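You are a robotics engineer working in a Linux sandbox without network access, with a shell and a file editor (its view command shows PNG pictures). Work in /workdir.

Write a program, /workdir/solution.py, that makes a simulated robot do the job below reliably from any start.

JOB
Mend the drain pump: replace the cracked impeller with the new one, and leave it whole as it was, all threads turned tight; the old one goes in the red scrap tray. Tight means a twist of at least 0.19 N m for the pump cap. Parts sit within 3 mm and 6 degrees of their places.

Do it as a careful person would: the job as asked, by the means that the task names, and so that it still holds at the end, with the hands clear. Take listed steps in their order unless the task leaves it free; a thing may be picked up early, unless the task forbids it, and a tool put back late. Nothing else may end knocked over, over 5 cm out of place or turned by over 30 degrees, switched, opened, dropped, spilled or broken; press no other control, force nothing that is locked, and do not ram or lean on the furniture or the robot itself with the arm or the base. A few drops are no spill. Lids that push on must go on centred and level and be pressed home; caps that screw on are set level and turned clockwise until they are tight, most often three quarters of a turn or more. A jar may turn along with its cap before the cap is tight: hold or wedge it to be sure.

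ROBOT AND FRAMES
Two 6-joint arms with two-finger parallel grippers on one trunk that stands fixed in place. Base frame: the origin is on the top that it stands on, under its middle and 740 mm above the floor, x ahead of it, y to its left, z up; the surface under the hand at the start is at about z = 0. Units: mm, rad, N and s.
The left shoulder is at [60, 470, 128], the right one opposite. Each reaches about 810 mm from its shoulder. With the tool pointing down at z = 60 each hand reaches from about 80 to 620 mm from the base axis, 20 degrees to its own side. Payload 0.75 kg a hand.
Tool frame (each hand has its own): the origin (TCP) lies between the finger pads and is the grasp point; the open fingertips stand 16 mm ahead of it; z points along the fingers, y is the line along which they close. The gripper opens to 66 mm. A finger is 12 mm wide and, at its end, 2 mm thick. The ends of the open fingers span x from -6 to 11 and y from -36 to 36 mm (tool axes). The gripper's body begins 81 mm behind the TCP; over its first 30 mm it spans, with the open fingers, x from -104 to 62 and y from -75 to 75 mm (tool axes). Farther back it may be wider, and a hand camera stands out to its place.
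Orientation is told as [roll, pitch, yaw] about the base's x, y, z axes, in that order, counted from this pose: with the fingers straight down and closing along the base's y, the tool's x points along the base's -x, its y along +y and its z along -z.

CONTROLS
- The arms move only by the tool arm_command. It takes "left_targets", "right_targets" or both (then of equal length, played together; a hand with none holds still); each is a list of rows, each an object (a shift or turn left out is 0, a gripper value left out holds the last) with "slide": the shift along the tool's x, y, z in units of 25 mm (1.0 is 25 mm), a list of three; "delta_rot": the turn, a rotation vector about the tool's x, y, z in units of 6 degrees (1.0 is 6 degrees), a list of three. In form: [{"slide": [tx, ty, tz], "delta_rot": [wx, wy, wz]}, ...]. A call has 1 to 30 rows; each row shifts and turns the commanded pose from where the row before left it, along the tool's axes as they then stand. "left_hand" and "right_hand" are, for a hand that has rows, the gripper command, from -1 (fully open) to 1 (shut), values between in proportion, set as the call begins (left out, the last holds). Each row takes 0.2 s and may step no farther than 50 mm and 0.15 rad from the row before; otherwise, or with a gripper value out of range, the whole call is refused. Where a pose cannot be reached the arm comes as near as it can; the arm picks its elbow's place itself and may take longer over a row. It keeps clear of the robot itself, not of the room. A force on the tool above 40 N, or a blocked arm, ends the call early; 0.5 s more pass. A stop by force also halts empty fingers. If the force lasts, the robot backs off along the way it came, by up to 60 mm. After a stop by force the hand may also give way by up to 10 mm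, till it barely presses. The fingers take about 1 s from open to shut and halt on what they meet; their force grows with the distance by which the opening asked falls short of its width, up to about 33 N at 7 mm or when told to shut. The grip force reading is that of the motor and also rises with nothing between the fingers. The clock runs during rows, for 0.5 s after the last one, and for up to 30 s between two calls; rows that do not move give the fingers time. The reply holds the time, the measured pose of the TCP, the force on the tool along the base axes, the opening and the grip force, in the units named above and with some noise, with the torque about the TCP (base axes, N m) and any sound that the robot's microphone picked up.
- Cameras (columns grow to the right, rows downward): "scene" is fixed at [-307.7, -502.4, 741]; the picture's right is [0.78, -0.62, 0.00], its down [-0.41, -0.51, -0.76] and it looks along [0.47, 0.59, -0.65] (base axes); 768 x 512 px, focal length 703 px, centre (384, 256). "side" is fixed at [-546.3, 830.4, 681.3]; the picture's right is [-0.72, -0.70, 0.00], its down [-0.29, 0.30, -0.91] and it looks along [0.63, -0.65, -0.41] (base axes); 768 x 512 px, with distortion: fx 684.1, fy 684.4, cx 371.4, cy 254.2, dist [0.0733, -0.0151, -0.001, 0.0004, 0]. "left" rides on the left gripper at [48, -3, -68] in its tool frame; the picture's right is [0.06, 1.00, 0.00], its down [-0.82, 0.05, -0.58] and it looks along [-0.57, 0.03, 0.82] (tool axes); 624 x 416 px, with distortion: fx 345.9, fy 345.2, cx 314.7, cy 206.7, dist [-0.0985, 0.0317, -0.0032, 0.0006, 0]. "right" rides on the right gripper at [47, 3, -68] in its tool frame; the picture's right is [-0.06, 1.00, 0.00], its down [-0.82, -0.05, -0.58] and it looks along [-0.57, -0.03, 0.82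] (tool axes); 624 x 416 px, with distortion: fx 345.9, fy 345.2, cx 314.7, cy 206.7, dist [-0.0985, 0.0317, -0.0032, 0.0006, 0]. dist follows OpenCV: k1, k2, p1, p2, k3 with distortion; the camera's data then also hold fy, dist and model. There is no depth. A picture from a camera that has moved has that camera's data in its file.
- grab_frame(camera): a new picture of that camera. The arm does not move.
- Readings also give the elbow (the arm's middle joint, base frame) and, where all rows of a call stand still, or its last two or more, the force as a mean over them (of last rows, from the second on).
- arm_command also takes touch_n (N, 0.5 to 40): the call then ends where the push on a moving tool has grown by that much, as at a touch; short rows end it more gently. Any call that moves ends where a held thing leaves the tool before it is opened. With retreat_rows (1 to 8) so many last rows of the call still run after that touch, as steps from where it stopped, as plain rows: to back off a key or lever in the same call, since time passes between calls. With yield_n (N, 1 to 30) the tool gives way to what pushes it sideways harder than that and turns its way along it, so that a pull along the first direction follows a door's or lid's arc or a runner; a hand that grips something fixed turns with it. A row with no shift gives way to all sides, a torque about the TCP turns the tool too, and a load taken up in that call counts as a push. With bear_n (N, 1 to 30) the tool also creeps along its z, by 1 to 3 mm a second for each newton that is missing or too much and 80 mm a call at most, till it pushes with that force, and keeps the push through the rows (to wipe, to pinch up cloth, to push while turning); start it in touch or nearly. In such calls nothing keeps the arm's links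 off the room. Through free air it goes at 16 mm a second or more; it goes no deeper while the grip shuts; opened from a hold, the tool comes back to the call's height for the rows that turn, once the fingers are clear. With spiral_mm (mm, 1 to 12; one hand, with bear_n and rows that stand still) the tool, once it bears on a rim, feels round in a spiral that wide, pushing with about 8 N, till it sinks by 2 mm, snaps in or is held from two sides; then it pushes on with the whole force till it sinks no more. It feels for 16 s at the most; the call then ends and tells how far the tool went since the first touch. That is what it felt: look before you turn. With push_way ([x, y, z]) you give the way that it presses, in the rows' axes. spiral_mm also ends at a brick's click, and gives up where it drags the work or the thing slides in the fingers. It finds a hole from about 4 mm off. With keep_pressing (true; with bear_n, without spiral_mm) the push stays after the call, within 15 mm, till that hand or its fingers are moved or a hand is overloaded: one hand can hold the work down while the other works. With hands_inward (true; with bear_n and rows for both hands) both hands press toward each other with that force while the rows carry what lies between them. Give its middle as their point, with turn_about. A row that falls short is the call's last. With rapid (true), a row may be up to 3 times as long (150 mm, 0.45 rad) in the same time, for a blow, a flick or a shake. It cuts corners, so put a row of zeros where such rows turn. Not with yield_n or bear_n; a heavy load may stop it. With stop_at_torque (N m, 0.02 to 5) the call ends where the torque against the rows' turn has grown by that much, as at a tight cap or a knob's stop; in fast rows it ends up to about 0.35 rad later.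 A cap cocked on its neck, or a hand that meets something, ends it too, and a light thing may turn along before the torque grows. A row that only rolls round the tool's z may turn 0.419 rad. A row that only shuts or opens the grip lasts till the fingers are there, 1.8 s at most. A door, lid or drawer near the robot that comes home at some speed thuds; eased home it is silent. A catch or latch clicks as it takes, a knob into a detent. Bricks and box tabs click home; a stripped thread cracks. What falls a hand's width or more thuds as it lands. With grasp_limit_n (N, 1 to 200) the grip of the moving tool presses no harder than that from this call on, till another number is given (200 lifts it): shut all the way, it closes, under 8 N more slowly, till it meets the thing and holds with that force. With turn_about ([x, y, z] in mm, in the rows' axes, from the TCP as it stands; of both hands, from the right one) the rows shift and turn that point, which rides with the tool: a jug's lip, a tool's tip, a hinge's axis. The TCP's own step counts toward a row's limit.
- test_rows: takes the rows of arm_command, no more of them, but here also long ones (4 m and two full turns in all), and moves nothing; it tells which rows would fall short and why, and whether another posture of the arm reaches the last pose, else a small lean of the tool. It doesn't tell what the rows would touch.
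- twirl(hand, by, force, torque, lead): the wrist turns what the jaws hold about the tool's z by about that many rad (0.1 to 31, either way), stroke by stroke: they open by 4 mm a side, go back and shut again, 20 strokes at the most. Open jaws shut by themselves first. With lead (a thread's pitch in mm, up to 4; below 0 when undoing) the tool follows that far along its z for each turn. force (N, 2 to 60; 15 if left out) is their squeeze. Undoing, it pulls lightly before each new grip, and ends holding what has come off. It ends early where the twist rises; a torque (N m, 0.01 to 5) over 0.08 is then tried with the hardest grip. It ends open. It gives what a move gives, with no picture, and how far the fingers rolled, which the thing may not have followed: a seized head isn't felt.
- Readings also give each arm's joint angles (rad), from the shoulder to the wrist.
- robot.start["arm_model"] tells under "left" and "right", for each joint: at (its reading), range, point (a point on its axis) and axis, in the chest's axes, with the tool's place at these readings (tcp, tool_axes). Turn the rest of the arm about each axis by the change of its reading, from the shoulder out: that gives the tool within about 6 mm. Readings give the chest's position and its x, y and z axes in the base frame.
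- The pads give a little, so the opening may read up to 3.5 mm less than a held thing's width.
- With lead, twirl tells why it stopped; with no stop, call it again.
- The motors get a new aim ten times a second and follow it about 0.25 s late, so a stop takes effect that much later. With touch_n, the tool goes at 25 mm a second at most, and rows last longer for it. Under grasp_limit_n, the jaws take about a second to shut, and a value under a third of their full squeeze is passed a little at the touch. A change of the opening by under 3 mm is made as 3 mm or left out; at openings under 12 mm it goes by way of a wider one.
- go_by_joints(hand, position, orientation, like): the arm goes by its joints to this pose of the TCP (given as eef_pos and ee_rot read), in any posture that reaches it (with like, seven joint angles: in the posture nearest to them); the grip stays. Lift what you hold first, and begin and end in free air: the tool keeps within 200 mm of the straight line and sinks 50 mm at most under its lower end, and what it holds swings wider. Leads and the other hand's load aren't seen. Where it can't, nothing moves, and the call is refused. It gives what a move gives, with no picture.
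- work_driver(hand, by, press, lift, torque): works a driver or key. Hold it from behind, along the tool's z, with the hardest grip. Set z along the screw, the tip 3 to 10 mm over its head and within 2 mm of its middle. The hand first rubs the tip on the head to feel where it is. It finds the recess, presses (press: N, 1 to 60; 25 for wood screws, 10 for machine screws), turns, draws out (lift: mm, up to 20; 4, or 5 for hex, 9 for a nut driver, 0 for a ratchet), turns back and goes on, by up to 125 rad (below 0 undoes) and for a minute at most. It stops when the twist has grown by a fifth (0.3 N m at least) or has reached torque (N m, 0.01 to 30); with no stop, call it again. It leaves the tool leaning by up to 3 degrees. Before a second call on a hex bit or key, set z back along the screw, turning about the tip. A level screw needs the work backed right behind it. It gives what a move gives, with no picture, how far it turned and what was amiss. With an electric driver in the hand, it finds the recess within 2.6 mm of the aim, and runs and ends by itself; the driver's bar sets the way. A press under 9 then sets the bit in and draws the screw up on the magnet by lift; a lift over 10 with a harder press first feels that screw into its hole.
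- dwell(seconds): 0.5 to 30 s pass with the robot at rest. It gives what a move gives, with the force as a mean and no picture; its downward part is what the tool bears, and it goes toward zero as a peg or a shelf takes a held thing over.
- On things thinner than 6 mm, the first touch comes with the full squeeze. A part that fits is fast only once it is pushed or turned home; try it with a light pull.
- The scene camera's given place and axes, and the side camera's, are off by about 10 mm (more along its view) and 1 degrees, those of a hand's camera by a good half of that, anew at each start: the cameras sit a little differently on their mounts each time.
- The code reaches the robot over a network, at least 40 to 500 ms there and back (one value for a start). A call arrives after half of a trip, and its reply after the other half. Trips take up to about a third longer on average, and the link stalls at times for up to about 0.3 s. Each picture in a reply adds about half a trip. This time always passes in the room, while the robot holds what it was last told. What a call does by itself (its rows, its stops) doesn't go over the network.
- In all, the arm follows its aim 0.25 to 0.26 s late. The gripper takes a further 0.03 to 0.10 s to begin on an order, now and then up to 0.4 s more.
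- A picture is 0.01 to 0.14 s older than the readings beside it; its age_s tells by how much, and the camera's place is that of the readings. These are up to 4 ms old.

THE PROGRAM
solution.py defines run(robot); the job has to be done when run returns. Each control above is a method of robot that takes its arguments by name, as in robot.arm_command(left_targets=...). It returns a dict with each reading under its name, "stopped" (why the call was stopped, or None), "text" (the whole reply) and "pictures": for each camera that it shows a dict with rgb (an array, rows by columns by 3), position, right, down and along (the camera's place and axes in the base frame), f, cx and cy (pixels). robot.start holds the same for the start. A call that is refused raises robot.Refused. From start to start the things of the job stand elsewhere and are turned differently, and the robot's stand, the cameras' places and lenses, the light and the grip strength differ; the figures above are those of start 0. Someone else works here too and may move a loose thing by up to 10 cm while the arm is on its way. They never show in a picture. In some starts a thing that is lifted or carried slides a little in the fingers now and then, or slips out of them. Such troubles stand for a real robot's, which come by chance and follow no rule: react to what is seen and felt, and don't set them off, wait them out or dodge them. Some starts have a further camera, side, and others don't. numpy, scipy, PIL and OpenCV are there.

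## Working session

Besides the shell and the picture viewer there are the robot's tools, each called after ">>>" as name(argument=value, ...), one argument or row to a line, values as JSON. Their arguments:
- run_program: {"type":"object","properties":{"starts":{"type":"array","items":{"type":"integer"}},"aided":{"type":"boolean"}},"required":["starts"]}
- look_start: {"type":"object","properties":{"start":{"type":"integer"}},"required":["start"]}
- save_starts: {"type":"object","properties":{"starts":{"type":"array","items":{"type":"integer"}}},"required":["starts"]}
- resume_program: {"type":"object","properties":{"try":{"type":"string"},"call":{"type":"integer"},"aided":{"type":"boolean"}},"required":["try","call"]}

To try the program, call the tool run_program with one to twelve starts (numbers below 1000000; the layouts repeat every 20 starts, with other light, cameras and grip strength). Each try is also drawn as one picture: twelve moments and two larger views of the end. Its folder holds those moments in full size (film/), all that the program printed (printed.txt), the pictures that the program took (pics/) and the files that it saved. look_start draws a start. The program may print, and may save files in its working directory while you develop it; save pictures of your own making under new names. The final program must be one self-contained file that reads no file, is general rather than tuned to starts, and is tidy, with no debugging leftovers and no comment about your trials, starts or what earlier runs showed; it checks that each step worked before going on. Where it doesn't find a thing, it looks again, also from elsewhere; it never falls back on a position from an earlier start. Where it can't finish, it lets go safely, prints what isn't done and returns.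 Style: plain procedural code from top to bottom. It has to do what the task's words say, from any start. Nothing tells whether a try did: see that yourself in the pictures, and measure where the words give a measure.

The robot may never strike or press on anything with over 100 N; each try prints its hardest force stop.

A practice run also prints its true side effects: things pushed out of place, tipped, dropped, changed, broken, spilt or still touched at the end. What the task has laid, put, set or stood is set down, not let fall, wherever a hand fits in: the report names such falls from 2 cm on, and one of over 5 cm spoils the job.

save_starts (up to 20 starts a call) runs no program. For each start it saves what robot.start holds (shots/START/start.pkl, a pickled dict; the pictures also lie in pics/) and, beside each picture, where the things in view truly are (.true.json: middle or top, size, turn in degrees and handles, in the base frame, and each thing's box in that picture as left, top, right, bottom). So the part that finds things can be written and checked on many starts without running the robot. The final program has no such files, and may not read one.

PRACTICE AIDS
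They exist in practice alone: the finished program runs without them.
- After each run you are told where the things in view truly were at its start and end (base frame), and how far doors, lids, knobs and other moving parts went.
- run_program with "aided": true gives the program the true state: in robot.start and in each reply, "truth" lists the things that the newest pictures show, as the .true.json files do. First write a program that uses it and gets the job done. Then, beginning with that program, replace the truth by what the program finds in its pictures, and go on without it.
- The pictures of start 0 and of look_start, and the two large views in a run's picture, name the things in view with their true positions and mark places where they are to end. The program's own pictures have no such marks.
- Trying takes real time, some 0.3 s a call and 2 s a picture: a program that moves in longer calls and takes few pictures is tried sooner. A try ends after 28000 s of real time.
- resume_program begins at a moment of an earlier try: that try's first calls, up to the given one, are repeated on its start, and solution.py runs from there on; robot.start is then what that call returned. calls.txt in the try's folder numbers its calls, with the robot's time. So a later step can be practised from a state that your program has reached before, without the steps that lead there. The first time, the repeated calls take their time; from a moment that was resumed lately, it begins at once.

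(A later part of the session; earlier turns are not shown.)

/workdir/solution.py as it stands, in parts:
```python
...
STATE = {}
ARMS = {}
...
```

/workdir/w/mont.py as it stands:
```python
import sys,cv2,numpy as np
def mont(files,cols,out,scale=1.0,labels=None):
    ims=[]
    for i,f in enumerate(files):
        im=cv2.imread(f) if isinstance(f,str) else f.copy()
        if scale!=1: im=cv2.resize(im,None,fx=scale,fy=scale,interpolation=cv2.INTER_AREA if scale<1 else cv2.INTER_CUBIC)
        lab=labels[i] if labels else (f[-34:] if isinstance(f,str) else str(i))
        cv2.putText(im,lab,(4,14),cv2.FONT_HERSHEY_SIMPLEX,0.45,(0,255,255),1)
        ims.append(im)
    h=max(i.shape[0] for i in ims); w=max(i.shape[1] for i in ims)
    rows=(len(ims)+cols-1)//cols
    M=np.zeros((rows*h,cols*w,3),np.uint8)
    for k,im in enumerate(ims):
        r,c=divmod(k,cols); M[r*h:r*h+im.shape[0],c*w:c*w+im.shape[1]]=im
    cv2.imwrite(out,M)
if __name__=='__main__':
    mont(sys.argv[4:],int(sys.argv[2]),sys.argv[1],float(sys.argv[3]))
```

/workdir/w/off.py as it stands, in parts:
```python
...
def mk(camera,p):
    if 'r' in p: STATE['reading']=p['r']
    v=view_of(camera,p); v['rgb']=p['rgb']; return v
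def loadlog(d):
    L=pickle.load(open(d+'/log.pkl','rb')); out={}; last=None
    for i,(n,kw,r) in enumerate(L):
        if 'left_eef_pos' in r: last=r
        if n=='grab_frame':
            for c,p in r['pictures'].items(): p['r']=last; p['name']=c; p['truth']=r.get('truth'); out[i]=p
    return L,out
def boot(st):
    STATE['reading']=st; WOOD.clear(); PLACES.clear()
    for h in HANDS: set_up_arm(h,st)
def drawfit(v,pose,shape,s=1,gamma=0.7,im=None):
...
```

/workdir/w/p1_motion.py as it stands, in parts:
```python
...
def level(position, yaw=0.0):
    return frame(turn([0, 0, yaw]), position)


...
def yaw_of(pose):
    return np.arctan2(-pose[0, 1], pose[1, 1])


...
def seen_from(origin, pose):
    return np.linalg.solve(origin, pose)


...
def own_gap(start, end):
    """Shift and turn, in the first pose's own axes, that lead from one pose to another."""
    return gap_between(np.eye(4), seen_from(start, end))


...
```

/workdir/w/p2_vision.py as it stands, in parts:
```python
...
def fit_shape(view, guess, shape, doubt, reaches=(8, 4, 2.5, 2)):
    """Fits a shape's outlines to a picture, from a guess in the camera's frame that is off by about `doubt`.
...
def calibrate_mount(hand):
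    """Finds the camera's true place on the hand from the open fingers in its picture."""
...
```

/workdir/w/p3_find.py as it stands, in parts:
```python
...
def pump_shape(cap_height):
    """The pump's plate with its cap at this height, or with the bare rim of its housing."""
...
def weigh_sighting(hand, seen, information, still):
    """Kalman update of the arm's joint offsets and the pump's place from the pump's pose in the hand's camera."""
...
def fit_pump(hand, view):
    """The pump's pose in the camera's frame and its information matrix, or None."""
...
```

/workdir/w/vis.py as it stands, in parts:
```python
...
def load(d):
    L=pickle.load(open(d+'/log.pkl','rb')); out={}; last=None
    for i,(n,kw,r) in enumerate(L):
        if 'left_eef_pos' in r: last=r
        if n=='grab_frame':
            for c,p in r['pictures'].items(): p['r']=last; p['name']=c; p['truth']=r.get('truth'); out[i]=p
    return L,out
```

View /workdir/start0/pics/000_scene.png

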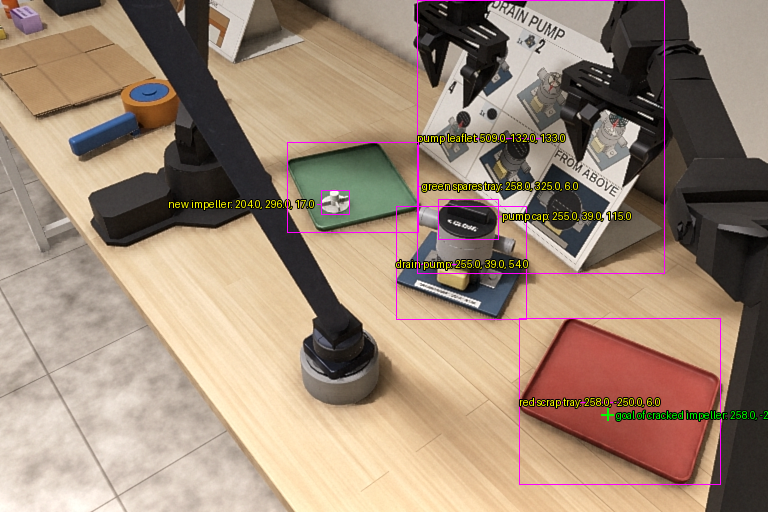

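```bash
cd /workdir && ls runs/009_start0 runs/010_start0 runs/011_start0 runs/011_start0/pics runs/010_start0/pics runs/009_start0/pics; cat runs/011_start0/printed.txt | cut -c1-250 | head -70; cat w/e8.py
```

```text
runs/009_start0:
calls.txt
cmd.pkl
film
film.png
log.pkl
pics
printed.txt
solution.py

runs/009_start0/pics:
218_side.json
218_side.png
220_side.json
220_side.png
225_left.json
225_left.png
228_left.json
228_left.png
231_left.json
231_left.png
233_left.json
233_left.png
238_left.json
238_left.png
240_left.json
240_left.png
241_scene.json
241_scene.png

runs/010_start0:
calls.txt
cmd.pkl
film
film.png
log.pkl
pics
printed.txt
solution.py

runs/010_start0/pics:
242_scene.json
242_scene.png
246_left.json
246_left.png
249_left.json
249_left.png
251_left.json
251_left.png
253_left.json
253_left.png
255_left.json
255_left.png
256_side.json
256_side.png
261_left.json
261_left.png
264_left.json
264_left.png
267_left.json
267_left.png
269_left.json
269_left.png
274_left.json
274_left.png
279_left.json
279_left.png
280_scene.json
280_scene.png

runs/011_start0:
calls.txt
cmd.pkl
film
film.png
log.pkl
pics
printed.txt
solution.py

runs/011_start0/pics:
282_scene.json
282_scene.png
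285_left.json
285_left.png
287_left.json
287_left.png
288_side.json
288_side.png
290_left.json
290_left.png
299_left.json
299_left.png
302_left.json
302_left.png
304_left.json
304_left.png
305_side.json
305_side.png
308_left.json
308_left.png
313_left.json
313_left.png
316_left.json
316_left.png
319_left.json
319_left.png
322_left.json
322_left.png
324_left.json
324_left.png
326_left.json
326_left.png
[1]  err=[0.03 0.26 4.  ] [0.11 0.27 0.15] t=291.4 left p=[253.5, 53.7, 108.6] rot=[  0.17   0.4  -58.73] F=[0.5, -0.6, 2.9] T=[0.15, 0.15, 0.02] op=26.1 gf=0.1 
[2] servo err=[-0.39  0.24  2.4 ] [0.23 0.07 0.02] t=292.4 left p=[253.3, 54.2, 100.4] rot=[  0.23   0.   -59.13] F=[0.8, -2.0, 2.7] T=[0.16, 0.07, 0.01] op=26.1 gf=0.1 
[4]  err=[-0.39  0.24  4.6 ] [-0.03  0.05 -0.03] t=293.8 left p=[253.3, 54.2, 93.6] rot=[  0.11  -0.23 -59.19] F=[0.4, -0.9, 3.7] T=[0.18, 0.03, -0.02] op=26.1 gf=0.1 
[7] grip 0 t=295.7 left p=[253.5, 54.1, 92.8] rot=[  0.23  -0.11 -59.07] F=[0.1, 0.2, 4.9] T=[-0.04, 0.13, -0.01] op=13.7 gf=32.7 
     T drain pump [255.0, 55.0, 54.0] [160.0, 130.0, 108.0] -59.0 0 [0.0, 108.0] 
     T new impeller [204.0, 296.0, 17.0] [48.0, 48.0, 26.0] -108.0 0 [4.0, 30.0] 
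     T coin strainer [150.0, 163.0, 9.0] [70.0, 70.0, 18.0] -60.0 0 [0.0, 19.0] 
     T pump cap [283.0, 329.0, 21.0] [84.0, 84.0, 34.0] 136.0 0 [4.0, 38.0] [[283.0, 329.0, 29.0]]
     T cracked impeller [255.0, 55.0, 73.0] [48.0, 48.0, 26.0] -59.0 0 [60.0, 86.0] 
[9] pull err=[-0.19  0.64  0.9 ] [0.26 0.02 0.08] t=296.9 left p=[253.5, 54.6, 92.9] rot=[  0.29   0.   -59.07] F=[-3.1, 6.4, -1.3] T=[-0.24, -0.05, 0.02] op=13.7 gf=33.2 
[10] pull err=[-0.29  0.94 -1.5 ] [0.35 0.08 0.08] t=298.0 left p=[253.4, 54.9, 93.5] rot=[  0.29   0.11 -59.07] F=[-1.2, 4.1, -3.0] T=[-0.3, -0.1, 0.03] op=13.7 gf=32.8 
[11] pull err=[-0.19  0.64 -2.7 ] [0.5  0.17 0.02] t=299.0 left p=[253.5, 54.6, 95.3] rot=[  0.29   0.29 -59.13] F=[-1.7, 3.2, -2.6] T=[-0.26, -0.12, 0.01] op=13.7 gf=33.1 
[12] pull err=[-0.39  0.74 -3.8 ] [0.6  0.23 0.08] t=300.0 left p=[253.3, 54.7, 97.2] rot=[  0.29   0.4  -59.07] F=[-1.3, 2.2, -3.1] T=[-0.28, -0.09, -0.01] op=13.7 gf=33.0 
[13] pull err=[-0.39  0.64 -4.8 ] [0.81 0.22 0.08] t=301.0 left p=[253.3, 54.6, 99.2] rot=[  0.4    0.57 -59.07] F=[-0.9, 0.7, -3.9] T=[-0.29, -0.13, 0.0] op=13.7 gf=33.4 
[14] pull err=[-0.29  0.64 -6.3 ] [0.9  0.28 0.08] t=302.0 left p=[253.4, 54.6, 100.7] rot=[  0.4    0.69 -59.07] F=[0.1, -1.3, -5.1] T=[-0.32, -0.12, -0.02] op=13.7 gf=33.0 
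[15] pull err=[-0.09  0.54 -8.2 ] [0.9  0.28 0.08] t=303.1 left p=[253.6, 54.5, 101.8] rot=[  0.4    0.69 -59.07] F=[0.7, -1.9, -5.0] T=[-0.26, -0.15, 0.01] op=13.7 gf=33.5 
[16] pull err=[-0.79  1.44 -8.2 ] [1.35 0.54 0.08] t=304.1 left p=[252.9, 55.4, 104.8] rot=[  0.4    1.2  -59.07] F=[0.3, -0.2, -3.6] T=[-0.22, -0.09, -0.01] op=13.7 gf=32.9 
     T drain pump [255.0, 55.0, 54.0] [160.0, 130.0, 108.0] -59.0 0 [0.0, 108.0] 
     T new impeller [204.0, 296.0, 17.0] [48.0, 48.0, 26.0] -108.0 0 [4.0, 30.0] 
     T coin strainer [150.0, 163.0, 9.0] [70.0, 70.0, 18.0] -60.0 0 [0.0, 19.0] 
     T pump cap [283.0, 329.0, 21.0] [84.0, 84.0, 34.0] 136.0 0 [4.0, 38.0] [[283.0, 329.0, 29.0]]
     T cracked impeller [254.0, 57.0, 85.0] [48.0, 48.0, 26.0] -59.0 1 [71.0, 99.0] 
[18] lift err=[ -0.59   2.44 -12.9 ] [2.04 0.83 0.08] t=306.9 left p=[253.1, 56.4, 130.1] rot=[  0.52   1.95 -59.07] F=[1.2, -1.6, -4.5] T=[-0.2, -0.07, 0.0] op=13.7 gf=33.6 
     T drain pump [255.0, 55.0, 54.0] [160.0, 130.0, 108.0] -59.0 0 [0.0, 108.0] 
     T new impeller [204.0, 296.0, 17.0] [48.0, 48.0, 26.0] -108.0 0 [4.0, 30.0] 
     T coin strainer [150.0, 163.0, 9.0] [70.0, 70.0, 18.0] -60.0 0 [0.0, 19.0] 
     T pump cap [283.0, 329.0, 21.0] [84.0, 84.0, 34.0] 136.0 0 [4.0, 38.0] [[283.0, 329.0, 29.0]]
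     T cracked impeller [254.0, 57.0, 110.0] [48.0, 48.0, 26.0] -58.0 2 [96.0, 125.0] 
[20] lift err=[  0.31   0.74 -13.7 ] [2.   0.8  0.13] t=308.5 left p=[254.0, 54.7, 169.3] rot=[  0.52   1.89 -59.01] F=[0.3, -1.9, -4.7] T=[-0.17, -0.07, -0.02] op=13.7 gf=32.3 
     T drain pump [255.0, 55.0, 54.0] [160.0, 130.0, 108.0] -59.0 0 [0.0, 108.0] 
     T new impeller [204.0, 296.0, 17.0] [48.0, 48.0, 26.0] -108.0 0 [4.0, 30.0] 
     T coin strainer [150.0, 163.0, 9.0] [70.0, 70.0, 18.0] -60.0 0 [0.0, 19.0] 
     T pump cap [283.0, 329.0, 21.0] [84.0, 84.0, 34.0] 136.0 0 [4.0, 38.0] [[283.0, 329.0, 29.0]]
     T cracked impeller [255.0, 56.0, 150.0] [48.0, 48.0, 26.0] -58.0 2 [136.0, 164.0] 
left hand would fall short: row 1 (row 1: the arm is stretched; short by 156.0 mm and 0.157 rad; no clear posture reaches the last pose from here)
   !! None ['left hand out of reach, approached as far as the arm can: row 6 (row 6: the arm is stretched; short by 12.0 mm and 0.017 rad)']
[24]  err=[ 10.9 143.9  -0.6] [0.68 0.14 8.31] t=310.7 left p=[245.9, -46.1, 179.4] rot=[  0.11   0.69 -64.69] F=[-1.6, 5.0, -0.3] T=[-0.15, -0.11, 0.02] op=13.5 gf=32.8 ['left hand out of reach, approached as far as the arm can: row 6 (row 6: the ar
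   !! None ['left hand out of reach, approached as far as the arm can: row 1 (row 1: the arm is stretched; short by 15.0 mm and 0.017 rad)']
[26]  err=[ 10.2 142.5 118.1] [0.63 0.12 8.08] t=311.7 left p=[245.2, -47.5, 178.1] rot=[  0.11   0.63 -64.92] F=[-0.7, 1.3, 1.4] T=[0.2, 0.1, 0.0] op=13.5 gf=32.8 ['left hand out of reach, approached as far as the arm can: row 1 (row 1: the arm is s
   !! None ['left hand out of reach, approached as far as the arm can: row 3 (row 3: the arm is stretched; short by 4.0 mm and 0.0 rad)']
[29]  err=[  9.3 132.6 147.5] [0.52 0.07 7.17] t=315.9 left p=[244.3, -57.4, 157.5] rot=[  0.11   0.52 -65.83] F=[-0.9, 3.5, 1.1] T=[0.13, 0.1, 0.01] op=13.5 gf=33.0 ['left hand out of reach, approached as far as the arm can: row 3 (row 3: the arm is
     T drain pump [255.0, 55.0, 54.0] [160.0, 130.0, 108.0] -59.0 0 [0.0, 108.0] 
     T new impeller [204.0, 296.0, 17.0] [48.0, 48.0, 26.0] -108.0 0 [4.0, 30.0] 
     T coin strainer [150.0, 163.0, 9.0] [70.0, 70.0, 18.0] -60.0 0 [0.0, 19.0] 
     T pump cap [283.0, 329.0, 21.0] [84.0, 84.0, 34.0] 136.0 0 [4.0, 38.0] [[283.0, 329.0, 29.0]]
     T cracked impeller [244.0, -57.0, 136.0] [48.0, 48.0, 26.0] -64.0 1 [123.0, 150.0] 
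[31] grip 30 t=317.1 left p=[244.4, -57.7, 157.5] rot=[  0.11   0.52 -65.83] F=[-1.3, 2.3, 1.7] T=[0.11, 0.07, -0.07] op=30.4 gf=0.1 ['heard: thud']
   !! None ['left hand out of reach, approached as far as the arm can: row 1 (row 1: the arm is stretched; short by 17.0 mm and 0.0 rad)']
[32]  err=[  0.1  -0.3 -60. ] [0. 0. 0.] t=318.0 left p=[244.4, -57.7, 157.5] rot=[  0.11   0.52 -65.83] F=[-0.1, -0.6, 0.1] T=[-0.07, 0.03, -0.07] op=30.4 gf=0.0 ['left hand out of reach, approached as far as the arm can: row 1 (row 1: the arm is st
     T drain pump [255.0, 55.0, 54.0] [160.0, 130.0, 108.0] -59.0 0 [0.0, 108.0] 
     T new impeller [204.0, 296.0, 17.0] [48.0, 48.0, 26.0] -108.0 0 [4.0, 30.0] 
     T coin strainer [150.0, 163.0, 9.0] [70.0, 70.0, 18.0] -60.0 0 [0.0, 19.0] 
     T pump cap [283.0, 329.0, 21.0] [84.0, 84.0, 34.0] 136.0 0 [4.0, 38.0] [[283.0, 329.0, 29.0]]
     T cracked impeller [257.0, -75.0, 13.0] [48.0, 48.0, 26.0] -33.0 0 [0.0, 26.0] 
   !! None ['left hand out of reach, approached as far as the arm can: row 1 (row 1: the arm is stretched; short by 20.0 mm and 0.017 rad)']
[34]  err=[  9.4 132.3 -42.5] [0.52 0.07 7.17] t=318.9 left p=[244.4, -57.7, 157.5] rot=[  0.11   0.52 -65.83] F=[-0.4, -0.4, -0.2] T=[-0.18, 0.01, -0.03] op=30.4 gf=0.0 ['left hand out of reach, approached as far as the arm can: row 1 (row 1: the ar
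[35]  err=[-0.36 -0.73 -5.1 ] [ 0.15  0.09 -0.42] t=321.6 left p=[217.3, 113.5, 224.9] rot=[  0.     0.17 -59.42] F=[3.5, -8.6, 2.5] T=[0.02, -0.08, 0.01] op=65.5 gf=0.1 
     T drain pump [255.0, 55.0, 54.0] [160.0, 130.0, 108.0] -59.0 0 [0.0, 108.0] 
     T new impeller [204.0, 296.0, 17.0] [48.0, 48.0, 26.0] -108.0 0 [4.0, 30.0] 
     T coin strainer [150.0, 163.0, 9.0] [70.0, 70.0, 18.0] -60.0 0 [0.0, 19.0] 
     T pump cap [283.0, 329.0, 21.0] [84.0, 84.0, 34.0] 136.0 0 [4.0, 38.0] [[283.0, 329.0, 29.0]]
     T cracked impeller [257.0, -75.0, 13.0] [48.0, 48.0, 26.0] -33.0 0 [0.0, 26.0] 
[37]  err=[-4.66  3.96  0.  ] [-0.16  0.04 -0.3 ] t=323.2 left p=[233.6, 83.9, 180.0] rot=[ -0.11  -0.11 -59.3 ] F=[-3.4, 6.8, -2.2] T=[0.17, 0.09, -0.03] op=65.5 gf=0.0 
[39]  err=[-2.81  0.63  6.1 ] [-0.85 -0.37 -0.3 ] t=324.6 left p=[240.6, 72.0, 146.1] rot=[ -0.11  -0.92 -59.3 ] F=[-0.9, -0.5, 2.0] T=[0.15, 0.09, 0.01] op=65.5 gf=0.0 
[41]  err=[-1.61  1.83  2.  ] [-0.5  -0.16 -0.49] t=328.0 left p=[241.8, 73.2, 142.0] rot=[-0.52  0.11 29.51] F=[-2.7, 4.7, -1.2] T=[-0.16, -0.15, -0.03] op=65.5 gf=0.1 
def run(robot):
    init(robot)
    try:
        h='left'; setcmd('010_start0')
        d=np.array([np.cos(np.radians(-59)),np.sin(np.radians(-59)),0]); n=np.array([-d[1],d[0],0])
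        c=np.array([255,55,0.])-1.5*n
        rel(h,(0,0,-22),step=3); servo(h,c+[0,0,102],down(-59),n=1); snap(h)
        rel(h,(0,0,-9),step=3); servo(h,c+[0,0,93.5],down(-59),n=1); snap(h); snap('side')
        grip(h,0,3,grasp_limit_n=30); tshow(snap(h))
        for k in range(8):
            rel(h,(0,0,3),step=1.5,tag='pull')
        tshow(snap(h))
        rel(h,(0,0,30),step=3,tag='lift'); tshow(snap(h))
        rel(h,(0,0,40),step=10,tag='lift'); tshow(snap(h)); snap('side')
        print(call('test_rows',left_targets=rows_between(*S['cmd'][h],np.array([258,-200,180.]),down(-73),n=1))['text'])
        go(h,[235,-190,180],down(-73)); snap(h)
        go(h,[235,-190,60],down(-73)); 
        go(h,[235,-190,10],down(-73),step=3,touch_n=3); tshow(snap(h))
        grip(h,30); rel(h,(0,0,60)); tshow(snap(h))
        go(h,[235,-190,200],down(-73))
        go(h,c-70*d+[0,0,230],down(-59),left_hand=-1); tshow(snap(h))
        go(h,c-30*d+[0,0,180],down(-59)); snap(h)
        go(h,c-20*d+[0,0,140],down(-59)); snap(h)
        go(h,c-20*d+[0,0,140],down(30)); snap(h)
    finally:
        save()
```

```bash
cd /workdir && python3 w/mont.py w/m1.png 3 0.8 runs/009_start0/pics/{225,228,231,233,238,240}_left.png runs/010_start0/pics/{246,249,251,253,255,261}_left.png && python3 w/mont.py w/m2.png 3 0.8 runs/010_start0/pics/{264,267,274,279}_left.png runs/011_start0/pics/{285,287,299,304,319,322,324,326}_left.png
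```

```text
(no output)
```

View /workdir/w/m1.png

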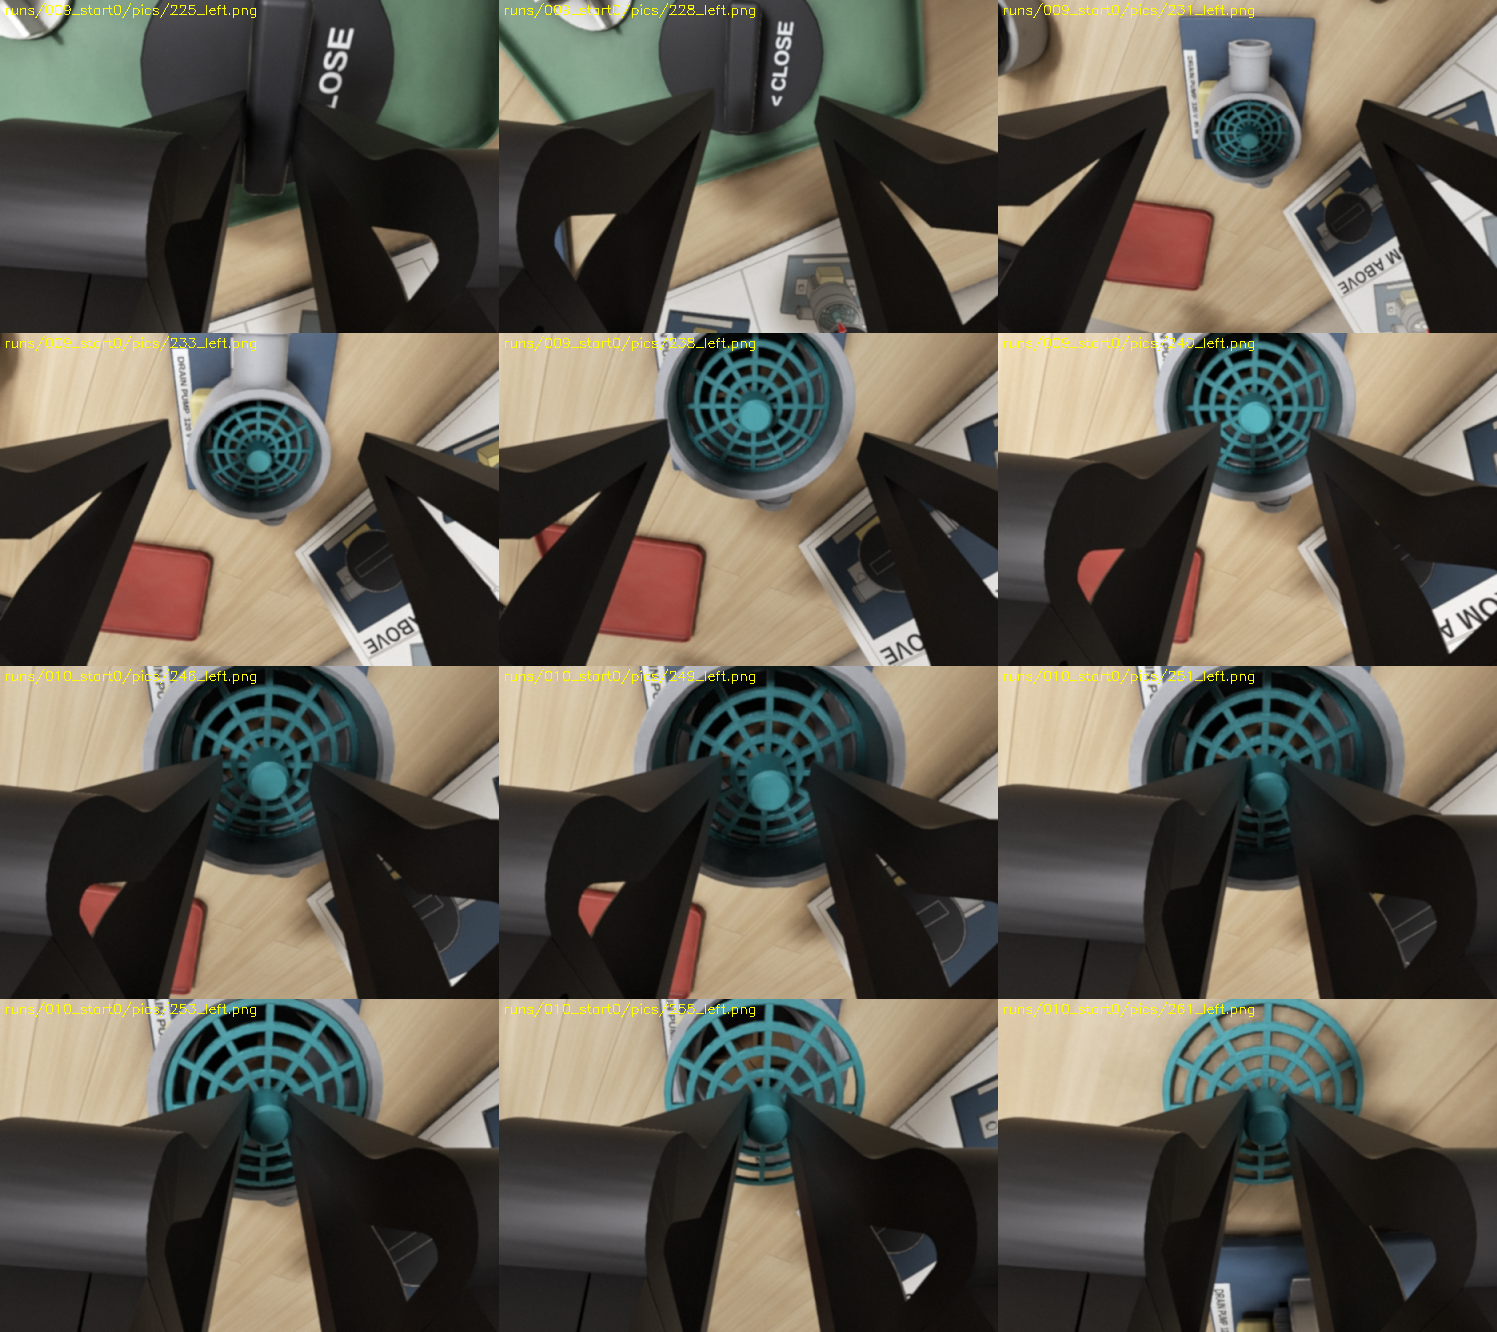

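View /workdir/w/m2.png

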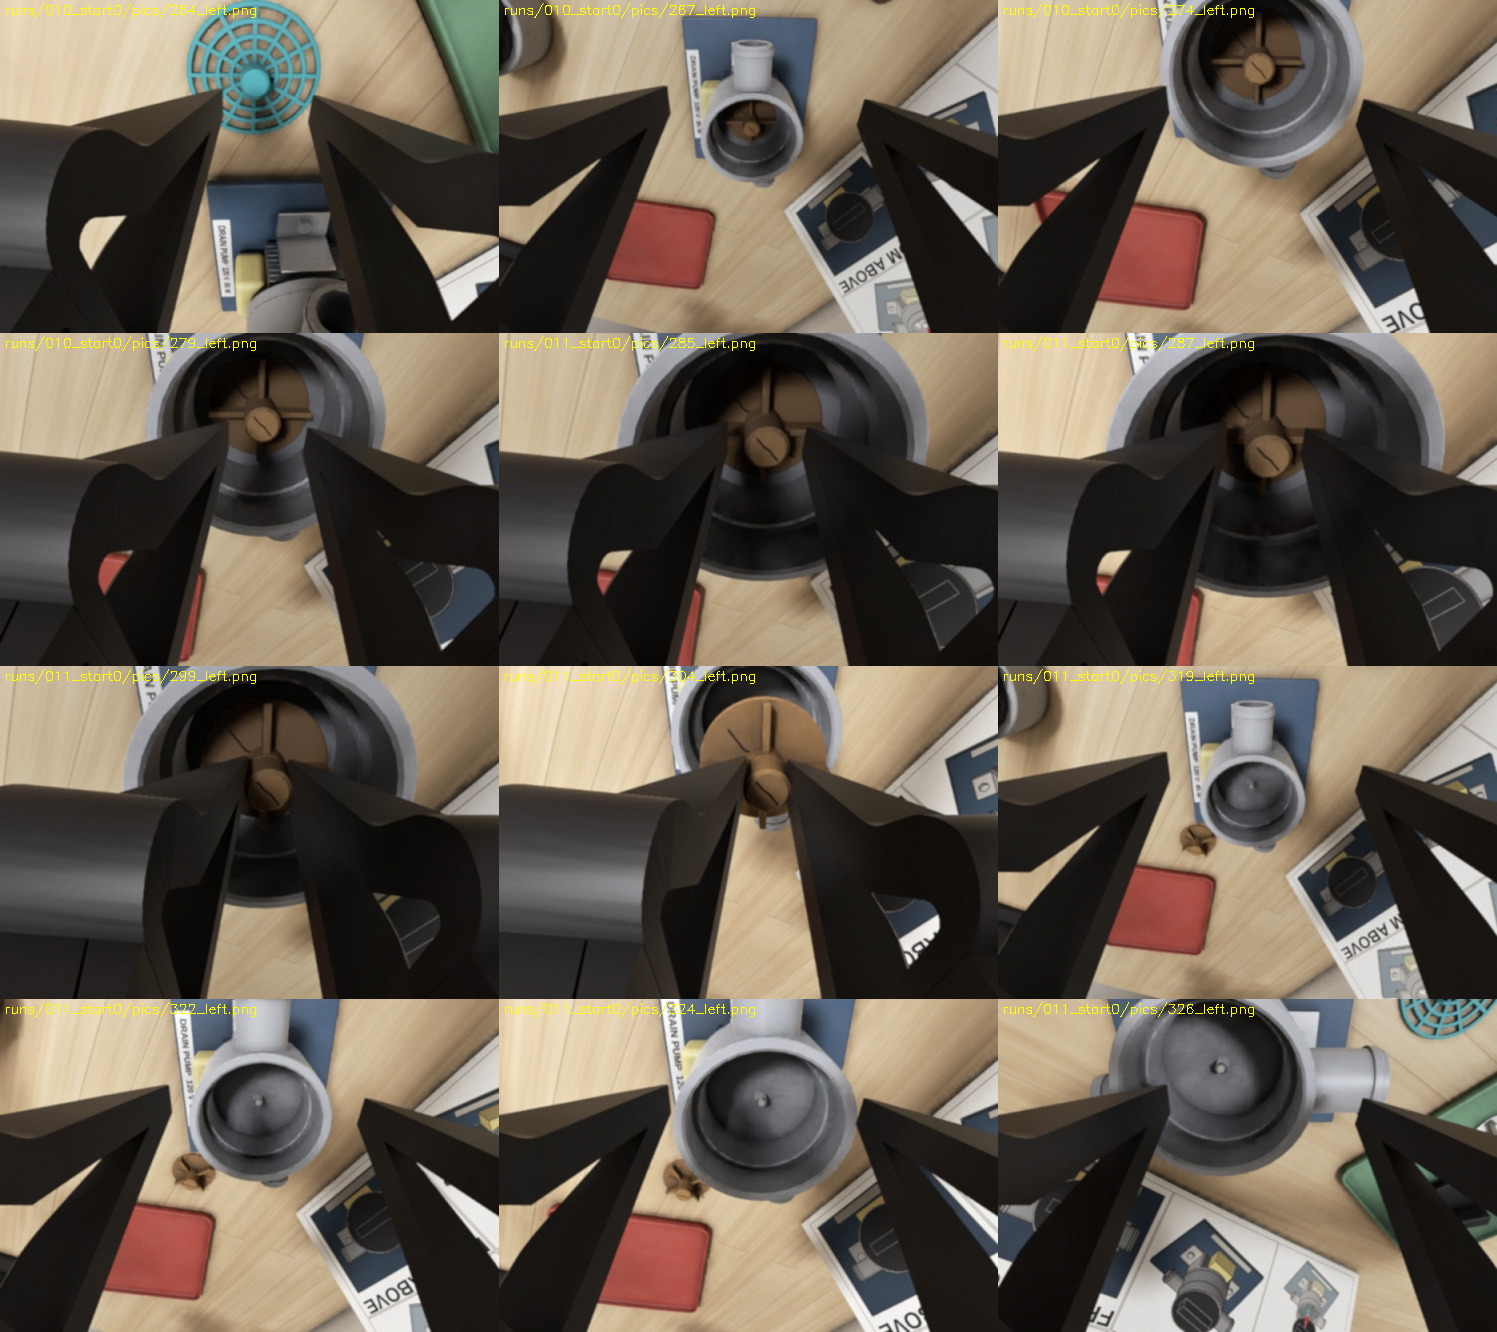

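```bash
cd /workdir && cat > w/b1.py <<'EOF'
exec(open('w/off.py').read())
for d in ('009','010','011'):
    L=pickle.load(open(f'runs/{d}_start0/log.pkl','rb'))
    print(d,len(L),type(L[0]),[ (i,x[0],x[1].get('camera')) for i,x in enumerate(L) if x[0]=='grab_frame'])
    print(L[0][0], list(L[0][2].keys()))
EOF
python3 w/b1.py; cat w/xlib.py | head -60
```

```text
009 22 <class 'tuple'> [(2, 'grab_frame', 'side'), (6, 'grab_frame', 'left'), (9, 'grab_frame', 'left'), (12, 'grab_frame', 'left'), (14, 'grab_frame', 'left'), (18, 'grab_frame', 'left'), (20, 'grab_frame', 'left'), (21, 'grab_frame', 'scene')]
start ['stopped', 'text', 't', 'left_eef_pos', 'left_ee_rot', 'left_wrist_force', 'left_ft_torque', 'left_opening', 'left_grip_force', 'left_joint angles', 'left_elbow', 'right_eef_pos', 'right_ee_rot', 'right_wrist_force', 'right_ft_torque', 'right_opening', 'right_grip_force', 'right_joint angles', 'right_elbow', 'chest position', 'chest axes', 'taken', 'truth', 'pictures', 'arm_model']
010 37 <class 'tuple'> [(4, 'grab_frame', 'left'), (7, 'grab_frame', 'left'), (9, 'grab_frame', 'left'), (11, 'grab_frame', 'left'), (13, 'grab_frame', 'left'), (14, 'grab_frame', 'side'), (18, 'grab_frame', 'left'), (21, 'grab_frame', 'left'), (24, 'grab_frame', 'left'), (26, 'grab_frame', 'left'), (30, 'grab_frame', 'left'), (35, 'grab_frame', 'left'), (36, 'grab_frame', 'scene')]
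start ['stopped', 'text', 't', 'left_eef_pos', 'left_ee_rot', 'left_wrist_force', 'left_ft_torque', 'left_opening', 'left_grip_force', 'left_joint angles', 'left_elbow', 'right_eef_pos', 'right_ee_rot', 'right_wrist_force', 'right_ft_torque', 'right_opening', 'right_grip_force', 'right_joint angles', 'right_elbow', 'chest position', 'chest axes', 'taken', 'truth', 'pictures', 'arm_model']
011 43 <class 'tuple'> [(3, 'grab_frame', 'left'), (5, 'grab_frame', 'left'), (6, 'grab_frame', 'side'), (8, 'grab_frame', 'left'), (17, 'grab_frame', 'left'), (19, 'grab_frame', 'left'), (21, 'grab_frame', 'left'), (22, 'grab_frame', 'side'), (25, 'grab_frame', 'left'), (30, 'grab_frame', 'left'), (33, 'grab_frame', 'left'), (36, 'grab_frame', 'left'), (38, 'grab_frame', 'left'), (40, 'grab_frame', 'left'), (42, 'grab_frame', 'left')]
start ['stopped', 'text', 't', 'left_eef_pos', 'left_ee_rot', 'left_wrist_force', 'left_ft_torque', 'left_opening', 'left_grip_force', 'left_joint angles', 'left_elbow', 'right_eef_pos', 'right_ee_rot', 'right_wrist_force', 'right_ft_torque', 'right_opening', 'right_grip_force', 'right_joint angles', 'right_elbow', 'chest position', 'chest axes', 'taken', 'truth', 'pictures', 'arm_model']
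import numpy as np, cv2, pickle, time
from scipy.spatial.transform import Rotation as Rot
np.set_printoptions(precision=2, suppress=True, linewidth=200)
R0=np.diag([-1.,1.,-1.])
S={}
LOG=[]
def rpy2R(r): return Rot.from_euler('xyz',r).as_matrix()@R0
def R2rpy(R): return Rot.from_matrix(R@R0).as_euler('xyz')
def down(yaw_deg,roll=0,pitch=0): return rpy2R(np.radians([roll,pitch,yaw_deg]))
def pose(h,r=None):
    r=r or S['r']; return np.array(r[h+'_eef_pos'],float), rpy2R(r[h+'_ee_rot'])
def init(robot):
    S['robot']=robot; S['r']=robot.start; LOG.clear(); LOG.append(('start',{},robot.start))
    S['cmd']={h:pose(h) for h in ('left','right')}
def show(h,tag=''):
    r=S['r']
    print(f"[{len(LOG)-1}] {tag} t={r['t']} {h} p={r[h+'_eef_pos']} rot={np.degrees(r[h+'_ee_rot'])} F={r[h+'_wrist_force']} T={r[h+'_ft_torque']} op={r[h+'_opening']} gf={r[h+'_grip_force']} {extra(r)}")
def call(name,**kw):
    r=getattr(S['robot'],name)(**kw)
    LOG.append((name,kw,r))
    if 'left_eef_pos' in r: S['r']=r
    return r
def rows_between(p0,Ra,p1,Rb,step=20,astep=0.12,n=None):
    rv=Rot.from_matrix(Ra.T@Rb).as_rotvec()
    n=n or int(max(1,np.ceil(np.linalg.norm(p1-p0)/step),np.ceil(np.linalg.norm(rv)/astep)))
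    rows=[];R=Ra
    for i in range(n):
        rows.append({'slide':list(map(float,R.T@(p1-p0)/n/25)),'delta_rot':list(map(float,np.degrees(rv/n)/6))})
        R=R@Rot.from_rotvec(rv/n).as_matrix()
    return rows
def go(h,p,R,frm='cmd',tag='',step=20,astep=0.12,still=0,**kw):
    p=np.array(p,float)
    p0,Ra=pose(h) if frm=='meas' else S['cmd'][h]
    rows=rows_between(p0,Ra,p,R,step,astep)+[{}]*still
    for i in range(0,len(rows),30):
        r=call('arm_command',**{h+'_targets':rows[i:i+30]},**kw)
        if r['stopped']: break
    S['cmd'][h]=(p,R)
    if r['stopped'] or 'out of reach' in r['text']:
        print('   !!',r['stopped'],[l for l in r['text'].split('\n') if 'reach' in l]); S['cmd'][h]=pose(h)
    q,Q=pose(h)
    show(h,tag+f' err={q-p} {np.degrees(Rot.from_matrix(Q@R.T).as_rotvec())}')
    return r
def grip(h,mm,n=1,**kw):
    r=call('arm_command',**{h+'_targets':[{}]*n,h+'_hand':float(1-2*mm/66)},**kw); show(h,f'grip {mm}'); return r
def snap(c): return call('grab_frame',camera=c)
def truth(r=None):
    r=r or S['r']
    t=r.get('truth'); 
    return t
def save():
    pickle.dump(LOG,open('log.pkl','wb'))

def extra(r):
    return [l for l in r['text'].split('\n') if not l.startswith(('t:','left_','right_','chest','left joints allow','right joints allow'))] or ''
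def servo(h,p,R,n=4,tol=0.7,tag='servo'):
    p=np.array(p,float)
    for i in range(n):
        q,Q=pose(h); e=p-q; w=Rot.from_matrix(R@Q.T).as_rotvec()
        if np.linalg.norm(e)<tol and np.linalg.norm(w)<0.008: break
```

```bash
cd /workdir && cat > w/b2.py <<'EOF'
exec(open('w/off.py').read())
Ls={};P={}
for d in ('009','010','011'):
    Ls[d],P[d]=loadlog(f'runs/{d}_start0')
st=pickle.load(open('shots/0/start.pkl','rb'))
boot(st)
h='left'
import types
def fake(p):
    globals()['look']=lambda c: mk(c,p)
p=P['009'][12]; fake(p); STATE['reading']=p['r']
print(calibrate_mount(h), ARMS[h]['mount'][:3,3])
ARMS[h].update(offset=np.zeros(6), doubt=np.diag(np.r_[JOINT_OFFSET_DOUBT, 1, 1, 1] ** 2))
STATE['cap height']=None
PLACES['pump']=level([255,55,0],np.radians(-59))
ims=[]
first=True
for d,i in (('011',36),('011',38),('011',40),('011',42),('009',12),('009',14),('009',18),('009',20),('010',24),('010',26),('010',30),('010',4),('010',11),('010',13),('011',19),('011',21)):
    v=mk(h,P[d][i]); s=fit_pump(h,v)
    if s:
        ok=weigh_sighting(h,*s,still=not first); first=False
        v=mk(h,P[d][i])
        print(d,i,ok,own_gap(s[0],seen_from(v['pose'],PLACES['pump']))*D,np.degrees(ARMS[h]['offset']),PLACES['pump'][:2,3],np.degrees(yaw_of(PLACES['pump'])))
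        ims.append(drawfit(v,s[0],pump_shape(None)))
    else:
        print(d,i,None); ims.append(drawfit(v,seen_from(v['pose'],PLACES['pump']),pump_shape(None)))
mont(ims,4,'w/m1.png',0.75)
pickle.dump((ARMS,PLACES),open('w/cal0.pkl','wb'))
EOF
python3 w/b2.py
```

```text
True [ 41.11  -7.11 -71.82]
011 36 None
011 38 None
011 40 None
011 42 None
009 12 None
009 14 None
009 18 None
009 20 None
010 24 None
010 26 None
010 30 None
010 4 None
010 11 None
010 13 None
011 19 None
011 21 None
```

View /workdir/w/m1.png

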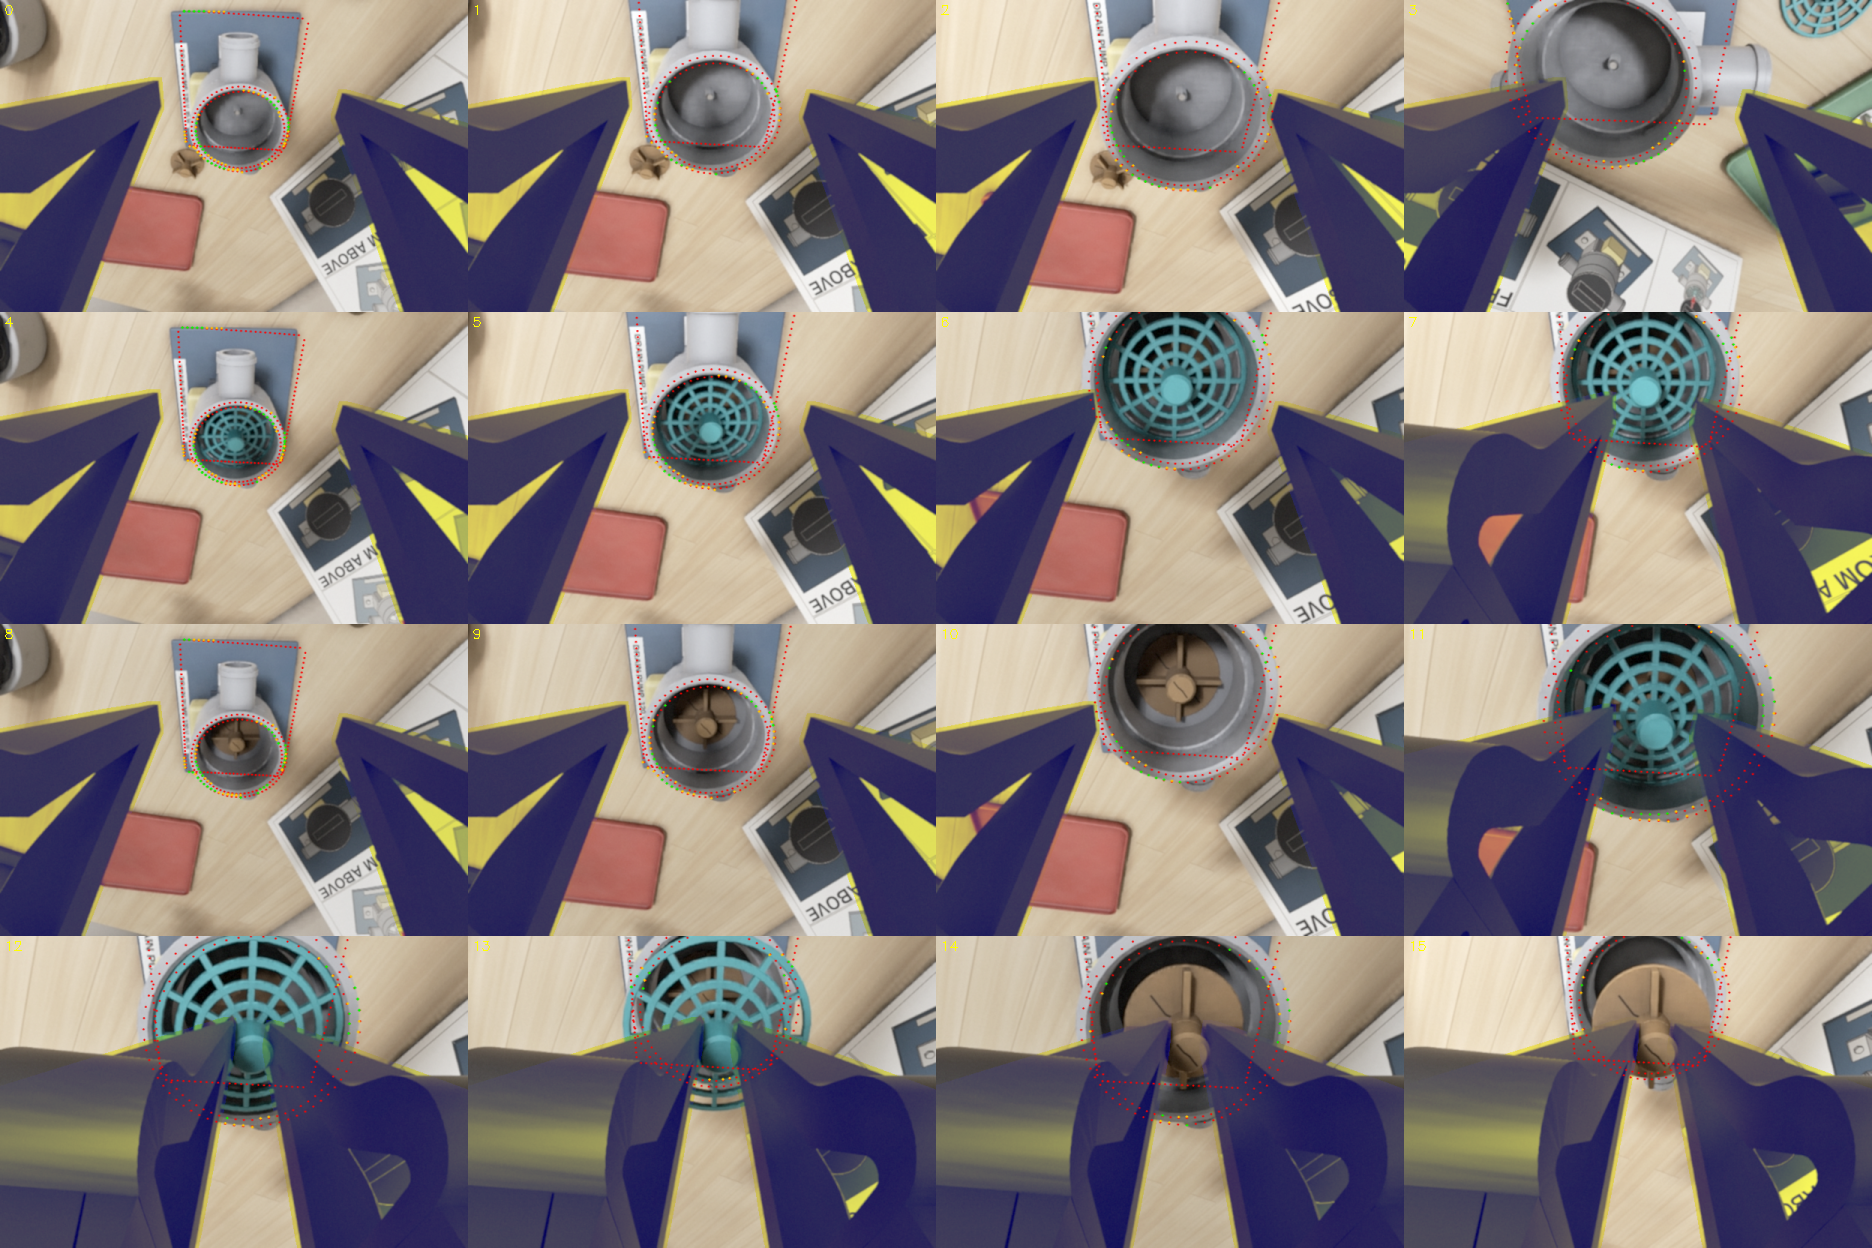

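```bash
cd /workdir && cat > w/b3.py <<'EOF'
exec(open('w/off.py').read())
Ls={};P={}
for d in ('009','010','011'):
    Ls[d],P[d]=loadlog(f'runs/{d}_start0')
st=pickle.load(open('shots/0/start.pkl','rb'))
boot(st)
h='left'
def fake(p):
    globals()['look']=lambda c: mk(c,p)
p=P['009'][12]; fake(p); STATE['reading']=p['r']
print(calibrate_mount(h), ARMS[h]['mount'][:3,3])
PLACES['pump']=level([255,55,0],np.radians(-59))
ims=[]
for d,i in (('011',36),('011',38),('011',40),('011',42),('009',12),('009',14)):
    v=mk(h,P[d][i]); shape=pump_shape(None)
    seen,info,counts=fit_shape(v, seen_from(v["pose"], PLACES['pump']), shape,[12, 12, 8, 0.05, 0.05, 0.1], (24, 16, 8, 4, 2.5, 2))
    print(d,i,counts.tolist(),own_gap(seen,seen_from(v['pose'],PLACES['pump']))*D)
    ims.append(drawfit(v,seen,shape,s=2.5)[:620,400:1200])
mont(ims,3,'w/m1.png',0.8)
EOF
python3 w/b3.py
```

```text
True [ 41.11  -7.11 -71.82]
011 36 [[80, 85], [30, 60], [24, 60]] [ 2.76  5.24  0.23  2.18 -0.54 -2.52]
011 38 [[42, 44], [20, 60], [24, 60]] [ 4.23  5.45 -0.46  2.36 -1.05 -2.55]
011 40 [[20, 24], [41, 60], [16, 56]] [ 3.64  5.01 -0.18  1.88 -1.17 -2.2 ]
011 42 [[15, 27], [27, 44], [19, 41]] [ 2.82  4.84 -0.57  2.23 -0.81 -3.2 ]
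009 12 [[84, 89], [24, 60], [26, 60]] [ 2.86  5.11  0.02  2.07 -0.55 -2.59]
009 14 [[41, 44], [19, 60], [27, 60]] [ 3.71  5.32 -0.41  2.38 -1.04 -2.59]
```

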